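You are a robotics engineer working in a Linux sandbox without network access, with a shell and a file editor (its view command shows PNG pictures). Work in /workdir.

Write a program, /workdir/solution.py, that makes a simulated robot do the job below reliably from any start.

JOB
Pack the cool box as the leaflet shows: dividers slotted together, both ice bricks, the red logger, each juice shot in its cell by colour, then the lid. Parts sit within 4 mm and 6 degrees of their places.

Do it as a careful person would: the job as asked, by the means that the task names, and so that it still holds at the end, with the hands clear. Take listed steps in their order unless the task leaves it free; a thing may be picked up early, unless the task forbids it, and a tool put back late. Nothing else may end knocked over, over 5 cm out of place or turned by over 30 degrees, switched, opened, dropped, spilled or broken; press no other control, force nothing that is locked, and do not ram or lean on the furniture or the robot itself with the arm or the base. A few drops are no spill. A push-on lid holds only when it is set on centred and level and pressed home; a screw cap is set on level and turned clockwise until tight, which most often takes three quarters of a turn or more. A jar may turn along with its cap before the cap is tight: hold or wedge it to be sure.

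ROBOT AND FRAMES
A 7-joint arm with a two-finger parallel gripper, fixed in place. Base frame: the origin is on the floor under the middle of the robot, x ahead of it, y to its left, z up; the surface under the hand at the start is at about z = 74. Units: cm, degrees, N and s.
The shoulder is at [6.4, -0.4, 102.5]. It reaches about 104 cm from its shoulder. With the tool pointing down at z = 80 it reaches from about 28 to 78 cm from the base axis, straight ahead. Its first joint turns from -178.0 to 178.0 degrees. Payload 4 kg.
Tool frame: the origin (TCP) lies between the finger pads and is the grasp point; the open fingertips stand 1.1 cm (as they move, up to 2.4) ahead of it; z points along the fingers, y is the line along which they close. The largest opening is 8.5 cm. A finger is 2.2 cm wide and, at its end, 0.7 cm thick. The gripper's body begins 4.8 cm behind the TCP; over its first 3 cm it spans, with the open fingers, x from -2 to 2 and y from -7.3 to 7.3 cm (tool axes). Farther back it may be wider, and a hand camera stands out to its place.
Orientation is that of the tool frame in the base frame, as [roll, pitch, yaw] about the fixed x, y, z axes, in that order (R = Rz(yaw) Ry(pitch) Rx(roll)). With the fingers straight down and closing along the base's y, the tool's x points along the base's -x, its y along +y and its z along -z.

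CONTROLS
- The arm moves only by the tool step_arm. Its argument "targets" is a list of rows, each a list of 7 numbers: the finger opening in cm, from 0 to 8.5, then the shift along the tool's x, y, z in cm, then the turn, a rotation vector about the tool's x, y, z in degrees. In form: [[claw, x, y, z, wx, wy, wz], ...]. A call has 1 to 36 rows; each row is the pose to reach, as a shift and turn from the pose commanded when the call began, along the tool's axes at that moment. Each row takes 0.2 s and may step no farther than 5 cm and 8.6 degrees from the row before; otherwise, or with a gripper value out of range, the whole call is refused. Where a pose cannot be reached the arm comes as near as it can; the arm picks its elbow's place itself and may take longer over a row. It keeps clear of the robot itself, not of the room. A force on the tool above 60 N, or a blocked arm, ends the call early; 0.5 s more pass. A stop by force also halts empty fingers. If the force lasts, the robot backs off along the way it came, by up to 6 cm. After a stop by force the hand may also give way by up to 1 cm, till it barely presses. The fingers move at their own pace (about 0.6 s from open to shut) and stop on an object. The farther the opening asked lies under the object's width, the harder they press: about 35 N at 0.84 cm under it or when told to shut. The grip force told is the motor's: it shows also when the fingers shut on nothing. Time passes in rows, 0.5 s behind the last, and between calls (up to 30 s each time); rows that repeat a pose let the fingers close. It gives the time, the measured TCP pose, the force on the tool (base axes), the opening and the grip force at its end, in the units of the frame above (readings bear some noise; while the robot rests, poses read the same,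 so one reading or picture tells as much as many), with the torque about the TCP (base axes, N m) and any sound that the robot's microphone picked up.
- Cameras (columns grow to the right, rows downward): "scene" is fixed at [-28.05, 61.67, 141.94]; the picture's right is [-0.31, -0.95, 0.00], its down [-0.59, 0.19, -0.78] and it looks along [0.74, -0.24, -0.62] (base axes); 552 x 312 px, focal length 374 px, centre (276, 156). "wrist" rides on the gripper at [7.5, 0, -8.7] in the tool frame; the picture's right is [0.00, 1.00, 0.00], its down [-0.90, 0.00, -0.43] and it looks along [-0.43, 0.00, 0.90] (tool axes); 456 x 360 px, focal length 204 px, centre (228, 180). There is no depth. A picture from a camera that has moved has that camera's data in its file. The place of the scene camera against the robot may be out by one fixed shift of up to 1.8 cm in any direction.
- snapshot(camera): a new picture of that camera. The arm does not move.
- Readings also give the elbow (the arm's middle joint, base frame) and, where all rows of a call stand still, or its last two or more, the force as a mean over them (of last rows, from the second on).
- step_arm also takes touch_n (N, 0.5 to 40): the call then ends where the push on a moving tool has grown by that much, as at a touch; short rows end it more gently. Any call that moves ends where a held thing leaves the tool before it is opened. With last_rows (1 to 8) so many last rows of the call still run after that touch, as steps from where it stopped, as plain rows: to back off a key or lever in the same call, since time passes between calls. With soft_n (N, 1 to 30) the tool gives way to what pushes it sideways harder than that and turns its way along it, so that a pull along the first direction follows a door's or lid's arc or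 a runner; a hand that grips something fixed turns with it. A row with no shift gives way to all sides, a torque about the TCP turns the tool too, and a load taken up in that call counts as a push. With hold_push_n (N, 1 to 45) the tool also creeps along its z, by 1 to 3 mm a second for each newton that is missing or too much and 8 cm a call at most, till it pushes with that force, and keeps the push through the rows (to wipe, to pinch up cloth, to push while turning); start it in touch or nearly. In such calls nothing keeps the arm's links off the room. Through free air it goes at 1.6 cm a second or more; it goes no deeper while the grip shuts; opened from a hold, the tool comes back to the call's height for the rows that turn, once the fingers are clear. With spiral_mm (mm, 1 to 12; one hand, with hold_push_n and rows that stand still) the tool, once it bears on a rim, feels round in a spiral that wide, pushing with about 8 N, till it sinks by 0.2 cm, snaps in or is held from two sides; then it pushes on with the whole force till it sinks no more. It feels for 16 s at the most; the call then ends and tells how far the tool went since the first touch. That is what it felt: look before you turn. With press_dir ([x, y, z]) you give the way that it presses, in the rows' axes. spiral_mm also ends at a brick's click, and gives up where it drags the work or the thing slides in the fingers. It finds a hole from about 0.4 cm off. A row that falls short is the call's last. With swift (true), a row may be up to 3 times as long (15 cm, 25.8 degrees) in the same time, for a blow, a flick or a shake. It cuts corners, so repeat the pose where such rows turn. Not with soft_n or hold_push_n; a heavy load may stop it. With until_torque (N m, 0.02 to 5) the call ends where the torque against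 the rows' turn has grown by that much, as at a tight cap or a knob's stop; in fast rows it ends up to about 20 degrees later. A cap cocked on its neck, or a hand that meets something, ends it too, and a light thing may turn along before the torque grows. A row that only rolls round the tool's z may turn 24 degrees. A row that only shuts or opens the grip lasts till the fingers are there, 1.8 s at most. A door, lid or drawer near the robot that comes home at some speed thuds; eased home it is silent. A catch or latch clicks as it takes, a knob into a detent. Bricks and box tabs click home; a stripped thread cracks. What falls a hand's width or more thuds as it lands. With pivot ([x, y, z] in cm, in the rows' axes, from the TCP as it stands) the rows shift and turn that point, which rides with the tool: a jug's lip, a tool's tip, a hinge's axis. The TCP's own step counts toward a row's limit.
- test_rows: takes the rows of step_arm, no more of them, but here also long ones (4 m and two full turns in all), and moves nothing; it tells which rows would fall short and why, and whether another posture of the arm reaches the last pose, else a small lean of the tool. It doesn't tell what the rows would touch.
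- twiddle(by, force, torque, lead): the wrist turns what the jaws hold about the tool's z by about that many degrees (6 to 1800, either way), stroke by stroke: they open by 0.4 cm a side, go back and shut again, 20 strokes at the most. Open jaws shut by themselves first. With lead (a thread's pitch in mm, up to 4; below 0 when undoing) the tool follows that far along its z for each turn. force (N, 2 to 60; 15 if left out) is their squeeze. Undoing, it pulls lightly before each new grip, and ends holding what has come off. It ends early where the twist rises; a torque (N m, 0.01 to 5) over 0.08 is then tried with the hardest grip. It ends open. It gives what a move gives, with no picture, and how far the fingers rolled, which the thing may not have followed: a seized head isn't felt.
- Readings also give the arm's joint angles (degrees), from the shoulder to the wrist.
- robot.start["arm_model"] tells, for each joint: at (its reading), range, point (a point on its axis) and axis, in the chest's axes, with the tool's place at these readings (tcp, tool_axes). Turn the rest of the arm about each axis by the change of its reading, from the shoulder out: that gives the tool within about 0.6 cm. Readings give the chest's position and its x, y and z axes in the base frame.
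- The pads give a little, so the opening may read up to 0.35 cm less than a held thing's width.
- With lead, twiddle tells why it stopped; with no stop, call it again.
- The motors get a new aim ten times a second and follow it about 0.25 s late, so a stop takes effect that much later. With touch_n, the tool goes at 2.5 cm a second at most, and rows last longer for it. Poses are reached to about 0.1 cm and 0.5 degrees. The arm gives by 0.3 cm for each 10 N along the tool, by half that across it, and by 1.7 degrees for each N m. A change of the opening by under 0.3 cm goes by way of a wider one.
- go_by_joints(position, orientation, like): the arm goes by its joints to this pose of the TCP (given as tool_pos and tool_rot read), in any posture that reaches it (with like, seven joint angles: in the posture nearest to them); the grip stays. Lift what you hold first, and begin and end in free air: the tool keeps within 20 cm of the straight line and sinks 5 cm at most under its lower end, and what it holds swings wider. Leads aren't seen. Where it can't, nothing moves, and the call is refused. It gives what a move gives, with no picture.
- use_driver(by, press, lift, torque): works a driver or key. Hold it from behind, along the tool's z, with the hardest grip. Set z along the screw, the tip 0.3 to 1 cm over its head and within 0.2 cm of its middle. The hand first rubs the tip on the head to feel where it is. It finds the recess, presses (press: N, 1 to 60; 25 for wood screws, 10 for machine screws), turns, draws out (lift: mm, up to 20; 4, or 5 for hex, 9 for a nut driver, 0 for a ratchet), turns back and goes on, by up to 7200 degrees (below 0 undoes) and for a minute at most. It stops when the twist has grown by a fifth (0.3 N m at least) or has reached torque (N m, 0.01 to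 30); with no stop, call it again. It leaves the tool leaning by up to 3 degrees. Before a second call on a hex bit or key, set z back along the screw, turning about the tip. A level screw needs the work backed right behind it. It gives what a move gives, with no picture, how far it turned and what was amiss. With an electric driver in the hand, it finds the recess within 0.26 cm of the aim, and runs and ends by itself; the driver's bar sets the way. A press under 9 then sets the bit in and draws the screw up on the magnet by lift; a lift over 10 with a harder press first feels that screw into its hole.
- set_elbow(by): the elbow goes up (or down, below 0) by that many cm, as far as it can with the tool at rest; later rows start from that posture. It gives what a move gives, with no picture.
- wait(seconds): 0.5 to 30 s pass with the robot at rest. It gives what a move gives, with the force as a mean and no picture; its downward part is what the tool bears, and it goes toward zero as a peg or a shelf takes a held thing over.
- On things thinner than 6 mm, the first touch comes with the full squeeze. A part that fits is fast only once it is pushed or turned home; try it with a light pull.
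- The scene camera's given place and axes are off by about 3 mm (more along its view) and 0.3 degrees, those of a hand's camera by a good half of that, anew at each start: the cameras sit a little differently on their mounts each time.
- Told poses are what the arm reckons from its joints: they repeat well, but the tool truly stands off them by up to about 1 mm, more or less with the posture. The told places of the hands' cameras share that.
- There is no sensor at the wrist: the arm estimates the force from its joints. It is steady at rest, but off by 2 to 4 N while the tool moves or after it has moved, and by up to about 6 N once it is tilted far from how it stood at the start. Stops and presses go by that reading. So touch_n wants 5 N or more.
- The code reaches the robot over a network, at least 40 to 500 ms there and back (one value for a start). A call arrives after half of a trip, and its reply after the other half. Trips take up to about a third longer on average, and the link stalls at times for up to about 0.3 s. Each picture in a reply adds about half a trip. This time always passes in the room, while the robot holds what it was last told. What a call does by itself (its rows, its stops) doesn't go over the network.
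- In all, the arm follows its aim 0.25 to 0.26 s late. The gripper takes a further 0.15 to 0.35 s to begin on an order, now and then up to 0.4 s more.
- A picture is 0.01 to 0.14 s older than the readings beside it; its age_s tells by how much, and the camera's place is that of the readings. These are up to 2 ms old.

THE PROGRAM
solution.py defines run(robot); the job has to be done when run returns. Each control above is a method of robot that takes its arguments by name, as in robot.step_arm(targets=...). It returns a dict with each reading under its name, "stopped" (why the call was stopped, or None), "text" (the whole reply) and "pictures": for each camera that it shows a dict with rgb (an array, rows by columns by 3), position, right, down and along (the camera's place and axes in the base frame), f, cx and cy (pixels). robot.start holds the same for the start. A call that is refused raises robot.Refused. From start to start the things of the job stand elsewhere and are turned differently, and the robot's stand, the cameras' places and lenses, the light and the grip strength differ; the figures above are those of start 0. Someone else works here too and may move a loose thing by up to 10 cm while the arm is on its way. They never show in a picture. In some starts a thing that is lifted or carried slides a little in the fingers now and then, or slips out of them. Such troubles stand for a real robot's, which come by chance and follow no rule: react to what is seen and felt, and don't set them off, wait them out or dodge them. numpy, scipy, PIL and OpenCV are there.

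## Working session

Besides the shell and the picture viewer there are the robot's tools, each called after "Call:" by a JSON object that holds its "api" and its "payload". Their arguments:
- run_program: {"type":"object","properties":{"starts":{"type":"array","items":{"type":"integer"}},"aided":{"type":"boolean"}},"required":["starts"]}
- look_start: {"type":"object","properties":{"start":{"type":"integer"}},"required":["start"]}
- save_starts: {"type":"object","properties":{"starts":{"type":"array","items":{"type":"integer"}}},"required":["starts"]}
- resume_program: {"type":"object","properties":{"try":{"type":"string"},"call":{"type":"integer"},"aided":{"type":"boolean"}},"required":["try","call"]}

Start 0 reads:
t: 0.0
tool_pos: [32.96, 32.02, 108.05]
tool_rot: [179.9, -0.1, 179.8]
force: [0.0, 0.0, 0.0]
ft_torque: [0.0, 0.0, 0.0]
grip_width: 8.51
finger_force: 0.1
joint angles: [45.8, 14.9, -5.1, 82.7, 1.2, 82.4, 128.9]
elbow: [13.91, 7.38, 143.13]
chest position: [0.0, -0.01, 102.49]
chest axes: [[1.0, 0.0, 0.0], [0.0, 1.0, 0.0], [0.0, 0.0, 1.0]]
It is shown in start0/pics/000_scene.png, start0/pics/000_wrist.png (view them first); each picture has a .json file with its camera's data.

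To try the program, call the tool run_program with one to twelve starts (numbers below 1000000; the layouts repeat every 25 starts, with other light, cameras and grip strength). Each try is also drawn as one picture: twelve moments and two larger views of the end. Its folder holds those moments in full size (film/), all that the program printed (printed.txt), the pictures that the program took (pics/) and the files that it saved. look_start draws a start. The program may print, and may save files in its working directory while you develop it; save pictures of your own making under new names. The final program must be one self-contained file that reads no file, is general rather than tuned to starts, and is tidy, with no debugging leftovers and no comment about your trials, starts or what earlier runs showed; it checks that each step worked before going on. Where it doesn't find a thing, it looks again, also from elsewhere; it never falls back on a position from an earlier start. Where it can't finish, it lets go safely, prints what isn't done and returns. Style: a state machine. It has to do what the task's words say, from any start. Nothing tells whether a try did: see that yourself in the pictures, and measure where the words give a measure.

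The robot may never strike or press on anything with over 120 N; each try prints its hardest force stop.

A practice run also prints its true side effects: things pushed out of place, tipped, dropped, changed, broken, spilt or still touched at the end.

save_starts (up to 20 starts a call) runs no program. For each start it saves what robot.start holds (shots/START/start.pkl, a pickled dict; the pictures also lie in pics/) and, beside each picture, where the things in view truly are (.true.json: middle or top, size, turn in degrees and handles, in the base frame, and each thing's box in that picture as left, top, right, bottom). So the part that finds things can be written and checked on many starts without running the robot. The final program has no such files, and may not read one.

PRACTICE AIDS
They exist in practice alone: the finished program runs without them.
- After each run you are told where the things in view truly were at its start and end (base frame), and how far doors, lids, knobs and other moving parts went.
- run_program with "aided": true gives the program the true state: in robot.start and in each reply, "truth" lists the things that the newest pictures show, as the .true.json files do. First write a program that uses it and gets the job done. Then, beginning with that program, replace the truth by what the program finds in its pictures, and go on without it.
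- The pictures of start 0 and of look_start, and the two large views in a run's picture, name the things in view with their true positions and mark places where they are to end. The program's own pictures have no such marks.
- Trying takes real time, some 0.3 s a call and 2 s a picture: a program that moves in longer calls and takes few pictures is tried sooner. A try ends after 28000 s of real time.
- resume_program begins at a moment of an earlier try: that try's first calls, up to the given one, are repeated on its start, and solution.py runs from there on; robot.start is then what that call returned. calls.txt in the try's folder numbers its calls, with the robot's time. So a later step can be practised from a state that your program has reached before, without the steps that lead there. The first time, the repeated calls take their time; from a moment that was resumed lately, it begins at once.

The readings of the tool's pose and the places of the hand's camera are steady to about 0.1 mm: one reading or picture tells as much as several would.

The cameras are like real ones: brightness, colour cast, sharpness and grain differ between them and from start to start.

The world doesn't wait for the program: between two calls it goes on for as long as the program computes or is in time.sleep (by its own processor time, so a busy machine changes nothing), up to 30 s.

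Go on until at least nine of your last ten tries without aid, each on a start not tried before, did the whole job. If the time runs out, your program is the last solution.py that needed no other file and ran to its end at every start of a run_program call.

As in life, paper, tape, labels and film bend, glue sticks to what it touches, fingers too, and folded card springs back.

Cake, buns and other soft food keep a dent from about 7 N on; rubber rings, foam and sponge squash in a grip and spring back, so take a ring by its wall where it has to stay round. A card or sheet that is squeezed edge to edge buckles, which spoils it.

```bash
cd /workdir && ls -laR . | head -50 && cat start0/pics/*.json; nproc; free -g; python3 -c "import cv2, numpy, scipy; print(cv2.__version__, numpy.__version__, scipy.__version__)"
```

```text
.:
total 16
drwxr-xr-x  4 agent agent 4096 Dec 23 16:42 .
drwxr-xr-x 22 root  root  4096 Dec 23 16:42 ..
drwxr-xr-x  2 agent agent 4096 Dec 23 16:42 pics
drwxr-xr-x  3 agent agent 4096 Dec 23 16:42 start0

./pics:
total 8
drwxr-xr-x 2 agent agent 4096 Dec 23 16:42 .
drwxr-xr-x 4 agent agent 4096 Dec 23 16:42 ..

./start0:
total 12
drwxr-xr-x 3 agent agent 4096 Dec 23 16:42 .
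drwxr-xr-x 4 agent agent 4096 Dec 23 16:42 ..
drwxr-xr-x 2 agent agent 4096 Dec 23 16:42 pics

./start0/pics:
total 580
drwxr-xr-x 2 agent agent   4096 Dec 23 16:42 .
drwxr-xr-x 3 agent agent   4096 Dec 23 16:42 ..
-rw-r--r-- 1 agent agent    198 Jan  1  1970 000_scene.json
-rw-r--r-- 1 agent agent 288608 Jan  1  1970 000_scene.png
-rw-r--r-- 1 agent agent    194 Jan  1  1970 000_wrist.json
-rw-r--r-- 1 agent agent 286189 Jan  1  1970 000_wrist.png
{"position": [-28.05, 61.67, 141.94], "right": [-0.3084, -0.9513, 0.0], "down": [-0.5942, 0.1926, -0.7809], "along": [0.7428, -0.2408, -0.6246], "f": 374.2, "cx": 276.0, "cy": 156.0, "age_s": 0.035}{"position": [25.49, 31.99, 116.67], "right": [0.0035, 1.0, 0.0013], "down": [0.9039, -0.0037, 0.4277], "along": [0.4277, -0.0003, -0.9039], "f": 204.1, "cx": 228.0, "cy": 180.0, "age_s": 0.043}2
               total        used        free      shared  buff/cache   available
Mem:               3           0           3           0           0           3
Swap:              0           0           0
4.12.0 2.3.5 1.16.1
```

View /workdir/start0/pics/000_scene.png

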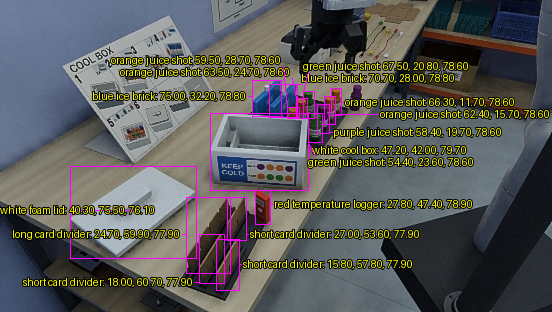

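View /workdir/start0/pics/000_wrist.png

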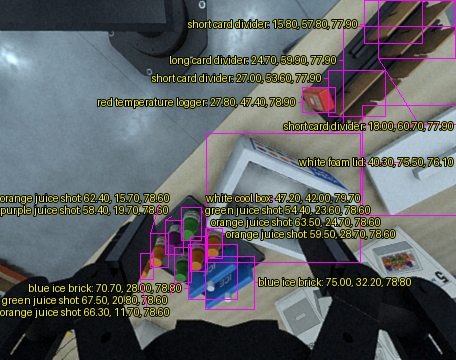

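Call:
{"api": "save_starts", "payload": {"starts": [0,1,2,3,4,5,6,7,8,9,10,11]}}

```text
shots/0: start.pkl, pics/000_scene.true.json, pics/000_wrist.true.json
shots/1: start.pkl, pics/000_scene.true.json, pics/000_wrist.true.json
shots/2: start.pkl, pics/000_scene.true.json, pics/000_wrist.true.json
shots/3: start.pkl, pics/000_scene.true.json, pics/000_wrist.true.json
shots/4: start.pkl, pics/000_scene.true.json, pics/000_wrist.true.json
shots/5: start.pkl, pics/000_scene.true.json, pics/000_wrist.true.json
shots/6: start.pkl, pics/000_scene.true.json, pics/000_wrist.true.json
shots/7: start.pkl, pics/000_scene.true.json, pics/000_wrist.true.json
shots/8: start.pkl, pics/000_scene.true.json, pics/000_wrist.true.json
shots/9: start.pkl, pics/000_scene.true.json, pics/000_wrist.true.json
shots/10: start.pkl, pics/000_scene.true.json, pics/000_wrist.true.json
shots/11: start.pkl, pics/000_scene.true.json, pics/000_wrist.true.json
```

Call:
{"api": "look_start", "payload": {"start": 1}}

```text
t: 0.0
tool_pos: [36.02, 34.02, 102.05]
tool_rot: [180.0, 0.0, 179.9]
force: [0.0, 0.0, 0.0]
ft_torque: [0.0, 0.0, 0.0]
grip_width: 8.51
finger_force: 0.1
joint angles: [49.2, 21.1, 1.1, 85.1, -0.4, 73.8, 131.9]
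elbow: [16.29, 11.1, 141.71]
chest position: [-0.02, -0.01, 102.48]
chest axes: [[1.0, 0.0, 0.0], [0.0, 1.0, 0.0], [0.0, 0.0, 1.0]]
pictures: runs/002_start1/pics/000_scene.png, runs/002_start1/pics/000_wrist.png
```

```bash
cd /workdir && ls -R shots/0 runs; cat shots/0/pics/000_scene.true.json; echo; cat shots/0/pics/000_wrist.true.json; python3 -c "
import pickle
d=pickle.load(open('shots/0/start.pkl','rb'))
for k,v in d.items():
    if k!='pictures': print(k,repr(v))
print({k:{a:(b.shape if a=='rgb' else b) for a,b in v.items()} for k,v in d['pictures'].items()})
"
```

```text
runs:
002_start1

runs/002_start1:
pics

runs/002_start1/pics:
000_scene.json
000_scene.png
000_wrist.json
000_wrist.png

shots/0:
pics
start.pkl

shots/0/pics:
000_scene.json
000_scene.png
000_scene.true.json
000_wrist.json
000_wrist.png
000_wrist.true.json
{"time_s": 0.0, "things": [{"name": "white cool box", "centre": [47.2, 42.0, 79.7], "size": [23.4, 17.2, 11.4], "yaw": -114.0, "tilt": 0, "foot_top_z": [74.0, 85.4], "box": [210, 113, 308, 190]}, {"name": "white foam lid", "centre": [40.3, 75.5, 76.1], "size": [23.4, 17.2, 4.3], "yaw": -53.0, "tilt": 0, "foot_top_z": [74.0, 78.3], "box": [70, 166, 196, 258]}, {"name": "long card divider", "centre": [24.7, 59.9, 77.9], "size": [17.4, 0.3, 6.2], "yaw": -38.0, "tilt": 0, "foot_top_z": [74.8, 81.0], "box": [186, 197, 230, 273]}, {"name": "short card divider", "centre": [18.0, 60.7, 77.9], "size": [8.5, 0.3, 6.2], "yaw": -38.0, "tilt": 0, "foot_top_z": [74.8, 81.0], "box": [199, 234, 224, 283]}, {"name": "short card divider", "centre": [27.0, 53.6, 77.9], "size": [8.5, 0.3, 6.2], "yaw": -38.0, "tilt": 0, "foot_top_z": [74.8, 81.0], "box": [227, 197, 246, 240]}, {"name": "short card divider", "centre": [15.8, 57.8, 77.9], "size": [8.5, 0.3, 6.2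], "yaw": -38.0, "tilt": 0, "foot_top_z": [74.8, 81.0], "box": [216, 239, 239, 290]}, {"name": "red temperature logger", "centre": [27.8, 47.4, 78.9], "size": [3.4, 1.6, 8.2], "yaw": 32.0, "tilt": 0, "foot_top_z": [74.8, 83.0], "box": [255, 190, 270, 224]}, {"name": "blue ice brick", "centre": [70.7, 28.0, 78.8], "size": [16.8, 2.0, 8.8], "yaw": -45.0, "tilt": 0, "foot_top_z": [74.4, 83.2], "box": [269, 84, 297, 117]}, {"name": "blue ice brick", "centre": [75.0, 32.2, 78.8], "size": [16.8, 2.0, 8.8], "yaw": -45.0, "tilt": 0, "foot_top_z": [74.4, 83.2], "box": [252, 80, 281, 116]}, {"name": "orange juice shot", "centre": [63.5, 24.7, 78.6], "size": [3.8, 3.8, 8.5], "yaw": -45.0, "tilt": 0, "foot_top_z": [74.4, 82.9], "box": [296, 98, 307, 118]}, {"name": "green juice shot", "centre": [54.4, 23.6, 78.6], "size": [3.8, 3.8, 8.5], "yaw": -8.0, "tilt": 0, "foot_top_z": [74.4, 82.9], "box": [308, 113, 322, 142]}, {"name": "green juice shot", "centre": [67.5, 20.8, 78.6], "size": [3.8, 3.8, 8.5], "yaw": 29.0, "tilt": 0, "foot_top_z": [74.4, 82.9], "box": [303, 91, 314, 118]}, {"name": "orange juice shot", "centre": [66.3, 11.7, 78.6], "size": [3.8, 3.8, 8.5], "yaw": 66.0, "tilt": 0, "foot_top_z": [74.4, 82.9], "box": [331, 88, 341, 115]}, {"name": "purple juice shot", "centre": [58.4, 19.7, 78.6], "size": [3.8, 3.8, 8.5], "yaw": 103.0, "tilt": 0, "foot_top_z": [74.4, 82.9], "box": [317, 104, 329, 133]}, {"name": "orange juice shot", "centre": [62.4, 15.7, 78.6], "size": [3.8, 3.8, 8.5], "yaw": 140.0, "tilt": 0, "foot_top_z": [74.4, 82.9], "box": [324, 96, 335, 124]}, {"name": "orange juice shot", "centre": [59.5, 28.7, 78.6], "size": [3.8, 3.8, 8.5], "yaw": 177.0, "tilt": 0, "foot_top_z": [74.4, 82.9], "box": [287, 107, 299, 118]}]}
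{"time_s": 0.0, "things": [{"name": "white cool box", "centre": [47.2, 42.0, 79.7], "size": [23.4, 17.2, 11.4], "yaw": -114.0, "tilt": 0, "foot_top_z": [74.0, 85.4], "box": [206, 133, 360, 262]}, {"name": "white foam lid", "centre": [40.3, 75.5, 76.1], "size": [23.4, 17.2, 4.3], "yaw": -53.0, "tilt": 0, "foot_top_z": [74.0, 78.3], "box": [362, 105, 456, 215]}, {"name": "long card divider", "centre": [24.7, 59.9, 77.9], "size": [17.4, 0.3, 6.2], "yaw": -38.0, "tilt": 0, "foot_top_z": [74.8, 81.0], "box": [343, 26, 456, 124]}, {"name": "short card divider", "centre": [18.0, 60.7, 77.9], "size": [8.5, 0.3, 6.2], "yaw": -38.0, "tilt": 0, "foot_top_z": [74.8, 81.0], "box": [378, 0, 455, 58]}, {"name": "short card divider", "centre": [27.0, 53.6, 77.9], "size": [8.5, 0.3, 6.2], "yaw": -38.0, "tilt": 0, "foot_top_z": [74.8, 81.0], "box": [328, 70, 385, 116]}, {"name": "short card divider", "centre": [15.8, 57.8, 77.9], "size": [8.5, 0.3, 6.2], "yaw": -38.0, "tilt": 0, "foot_top_z": [74.8, 81.0], "box": [364, 0, 422, 43]}, {"name": "red temperature logger", "centre": [27.8, 47.4, 78.9], "size": [3.4, 1.6, 8.2], "yaw": 32.0, "tilt": 0, "foot_top_z": [74.8, 83.0], "box": [302, 87, 335, 112]}, {"name": "blue ice brick", "centre": [70.7, 28.0, 78.8], "size": [16.8, 2.0, 8.8], "yaw": -45.0, "tilt": 0, "foot_top_z": [74.4, 83.2], "box": [188, 244, 237, 299]}, {"name": "blue ice brick", "centre": [75.0, 32.2, 78.8], "size": [16.8, 2.0, 8.8], "yaw": -45.0, "tilt": 0, "foot_top_z": [74.4, 83.2], "box": [205, 256, 254, 309]}, {"name": "orange juice shot", "centre": [63.5, 24.7, 78.6], "size": [3.8, 3.8, 8.5], "yaw": -45.0, "tilt": 0, "foot_top_z": [74.4, 82.9], "box": [190, 236, 207, 271]}, {"name": "green juice shot", "centre": [54.4, 23.6, 78.6], "size": [3.8, 3.8, 8.5], "yaw": -8.0, "tilt":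 0, "foot_top_z": [74.4, 82.9], "box": [181, 207, 201, 240]}, {"name": "green juice shot", "centre": [67.5, 20.8, 78.6], "size": [3.8, 3.8, 8.5], "yaw": 29.0, "tilt": 0, "foot_top_z": [74.4, 82.9], "box": [174, 247, 191, 282]}, {"name": "orange juice shot", "centre": [66.3, 11.7, 78.6], "size": [3.8, 3.8, 8.5], "yaw": 66.0, "tilt": 0, "foot_top_z": [74.4, 82.9], "box": [140, 253, 153, 279]}, {"name": "purple juice shot", "centre": [58.4, 19.7, 78.6], "size": [3.8, 3.8, 8.5], "yaw": 103.0, "tilt": 0, "foot_top_z": [74.4, 82.9], "box": [165, 220, 183, 254]}, {"name": "orange juice shot", "centre": [62.4, 15.7, 78.6], "size": [3.8, 3.8, 8.5], "yaw": 140.0, "tilt": 0, "foot_top_z": [74.4, 82.9], "box": [150, 233, 168, 267]}, {"name": "orange juice shot", "centre": [59.5, 28.7, 78.6], "size": [3.8, 3.8, 8.5], "yaw": 177.0, "tilt": 0, "foot_top_z": [74.4, 82.9], "box": [205, 228, 222, 258]}]}stopped None
text 't: 0.0\ntool_pos: [32.96, 32.02, 108.05]\ntool_rot: [179.9, -0.1, 179.8]\nforce: [0.0, 0.0, 0.0]\nft_torque: [0.0, 0.0, 0.0]\ngrip_width: 8.51\nfinger_force: 0.1\njoint angles: [45.8, 14.9, -5.1, 82.7, 1.2, 82.4, 128.9]\nelbow: [13.91, 7.38, 143.13]\nchest position: [0.0, -0.01, 102.49]\nchest axes: [[1.0, 0.0, 0.0], [0.0, 1.0, 0.0], [0.0, 0.0, 1.0]]'
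t 0.0
tool_pos [32.96, 32.02, 108.05]
tool_rot [179.9, -0.1, 179.8]
force [0.0, 0.0, 0.0]
ft_torque [0.0, 0.0, 0.0]
grip_width 8.51
finger_force 0.1
joint angles [45.8, 14.9, -5.1, 82.7, 1.2, 82.4, 128.9]
elbow [13.91, 7.38, 143.13]
chest position [0.0, -0.01, 102.49]
chest axes [[1.0, 0.0, 0.0], [0.0, 1.0, 0.0], [0.0, 0.0, 1.0]]
arm_model {'at': [45.83, 14.93, -5.08, 82.73, 1.17, 82.41, 128.88], 'range': [[-175.0, 175.0], [-126.0, 126.0], [-175.0, 175.0], [2.0, 145.0], [-175.0, 175.0], [-117.0, 117.0], [-175.0, 175.0]], 'point': [[6.0, 0.0, -12.84], [6.39, -0.37, 0.0], [10.62, 3.07, 20.33], [13.91, 7.36, 40.67], [26.44, 23.8, 37.92], [33.04, 31.96, 36.52], [32.99, 31.99, 19.78]], 'axis': [[0.0, 0.0, 1.0], [-0.7172, 0.6968, 0.0], [-0.1796, -0.1848, -0.9662], [-0.7741, 0.6327, 0.0228], [-0.625, -0.7693, 0.1324], [-0.776, 0.6308, 0.0025], [0.0022, -0.0013, 1.0]], 'slides': [False, False, False, False, False, False, False], 'tcp': [32.96, 32.01, 5.57], 'tool_axes': [[-1.0, 0.0039, 0.0022], [0.0039, 1.0, 0.0013], [-0.0022, 0.0013, -1.0]]}
{'scene': {'position': array([-28.05,  61.67, 141.94]), 'right': array([-0.3084, -0.9513,  0.    ]), 'down': array([-0.5942,  0.1926, -0.7809]), 'along': array([ 0.7428, -0.2408, -0.6246]), 'f': 374.2, 'cx': 276.0, 'cy': 156.0, 'age_s': 0.035, 'rgb': (312, 552, 3)}, 'wrist': {'position': array([ 25.49,  31.99, 116.67]), 'right': array([0.0035, 1.    , 0.0013]), 'down': array([ 0.9039, -0.0037,  0.4277]), 'along': array([ 4.277e-01, -3.000e-04, -9.039e-01]), 'f': 204.1, 'cx': 228.0, 'cy': 180.0, 'age_s': 0.043, 'rgb': (360, 456, 3)}}
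```

View /workdir/runs/002_start1/pics/000_scene.png

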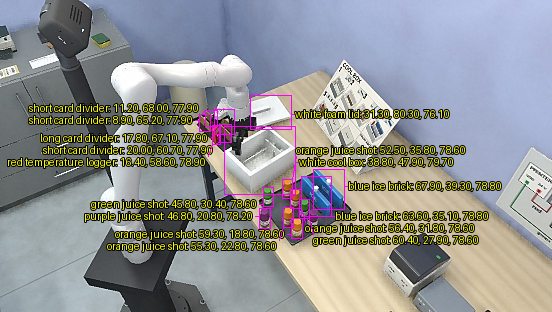

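```bash
cd /workdir && mkdir -p dev view && cat > dev/mont.py <<'E'
import pickle,sys,numpy as np,cv2
def load(s): return pickle.load(open(f'/workdir/shots/{s}/start.pkl','rb'))
if __name__=='__main__':
    cam=sys.argv[1]; ss=[int(a) for a in sys.argv[3:]]
    ims=[]
    for s in ss:
        im=load(s)['pictures'][cam]['rgb'][:,:,::-1].copy()
        cv2.putText(im,str(s),(5,20),0,0.7,(0,255,255),2)
        ims.append(im)
    H=max(i.shape[0] for i in ims);W=max(i.shape[1] for i in ims)
    ims=[cv2.copyMakeBorder(i,0,H-i.shape[0],0,W-i.shape[1],0) for i in ims]
    while len(ims)%3: ims.append(ims[0]*0)
    cv2.imwrite(sys.argv[2],np.vstack([np.hstack(ims[i:i+3]) for i in range(0,len(ims),3)]))
E
python3 dev/mont.py scene view/m_scene.png 0 1 2 3 4 5 6 7 8 9 10 11; python3 dev/mont.py wrist view/m_wrist.png 0 1 2 3 4 5 6 7 8 9 10 11
```

```text
(no output)
```

View /workdir/view/m_scene.png

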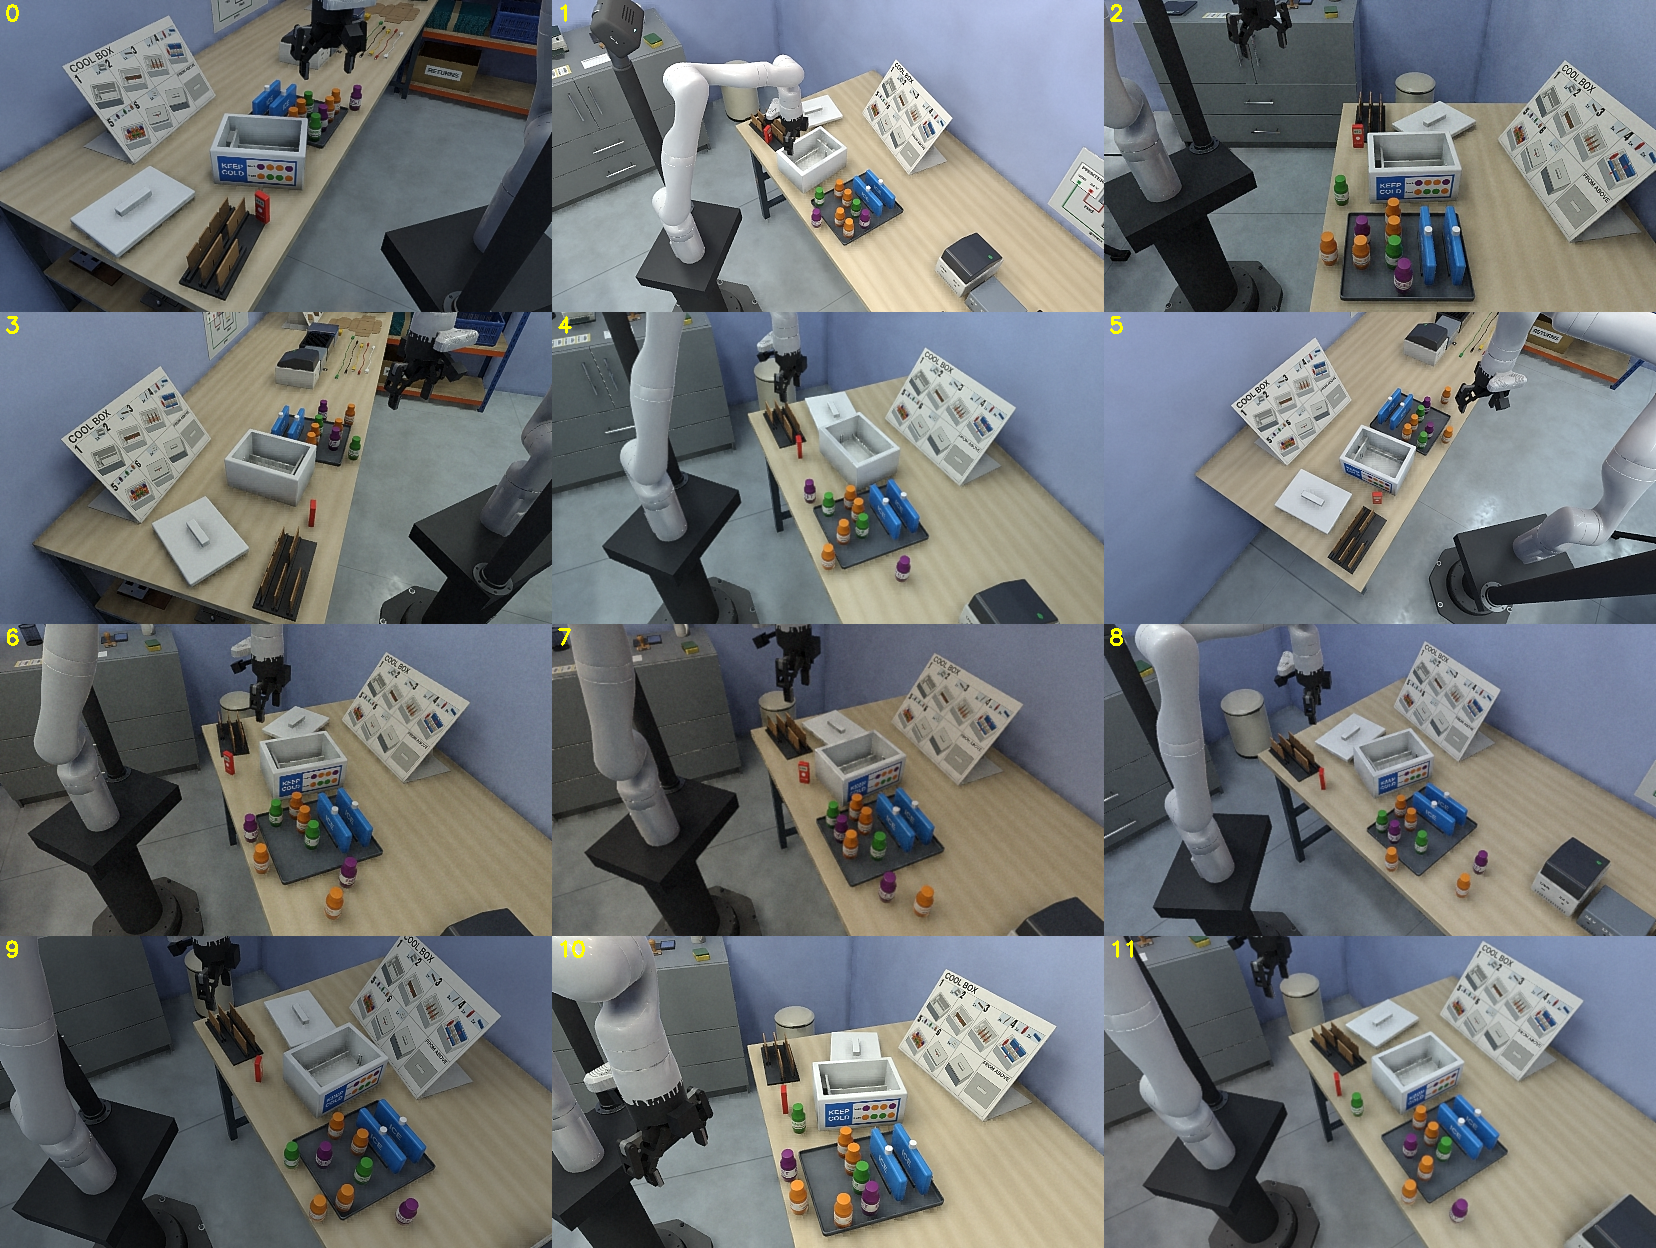

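View /workdir/view/m_wrist.png

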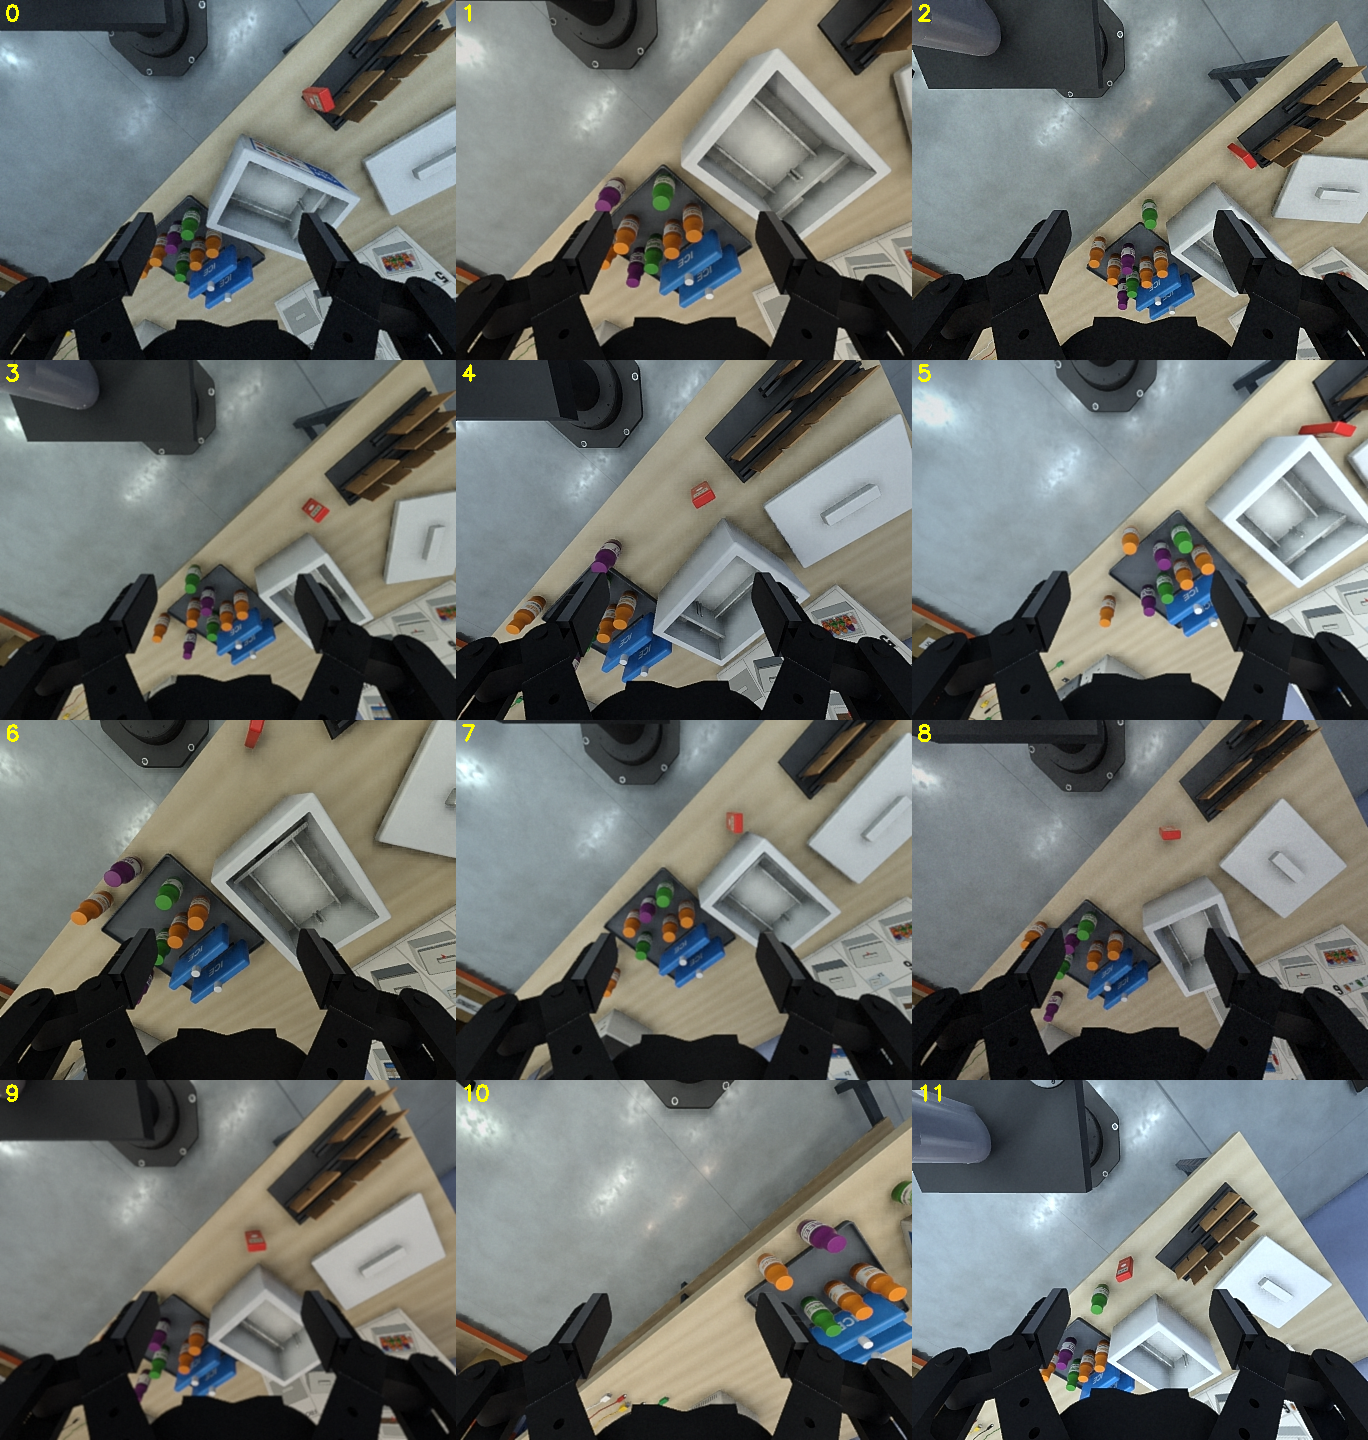

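Call:
{"api": "save_starts", "payload": {"starts": [12,13,14,15,16,17,18,19,20,21,22,23,24]}}

```text
shots/12: start.pkl, pics/000_scene.true.json, pics/000_wrist.true.json
shots/13: start.pkl, pics/000_scene.true.json, pics/000_wrist.true.json
shots/14: start.pkl, pics/000_scene.true.json, pics/000_wrist.true.json
shots/15: start.pkl, pics/000_scene.true.json, pics/000_wrist.true.json
shots/16: start.pkl, pics/000_scene.true.json, pics/000_wrist.true.json
shots/17: start.pkl, pics/000_scene.true.json, pics/000_wrist.true.json
shots/18: start.pkl, pics/000_scene.true.json, pics/000_wrist.true.json
shots/19: start.pkl, pics/000_scene.true.json, pics/000_wrist.true.json
shots/20: start.pkl, pics/000_scene.true.json, pics/000_wrist.true.json
shots/21: start.pkl, pics/000_scene.true.json, pics/000_wrist.true.json
shots/22: start.pkl, pics/000_scene.true.json, pics/000_wrist.true.json
shots/23: start.pkl, pics/000_scene.true.json, pics/000_wrist.true.json
shots/24: start.pkl, pics/000_scene.true.json, pics/000_wrist.true.json
```

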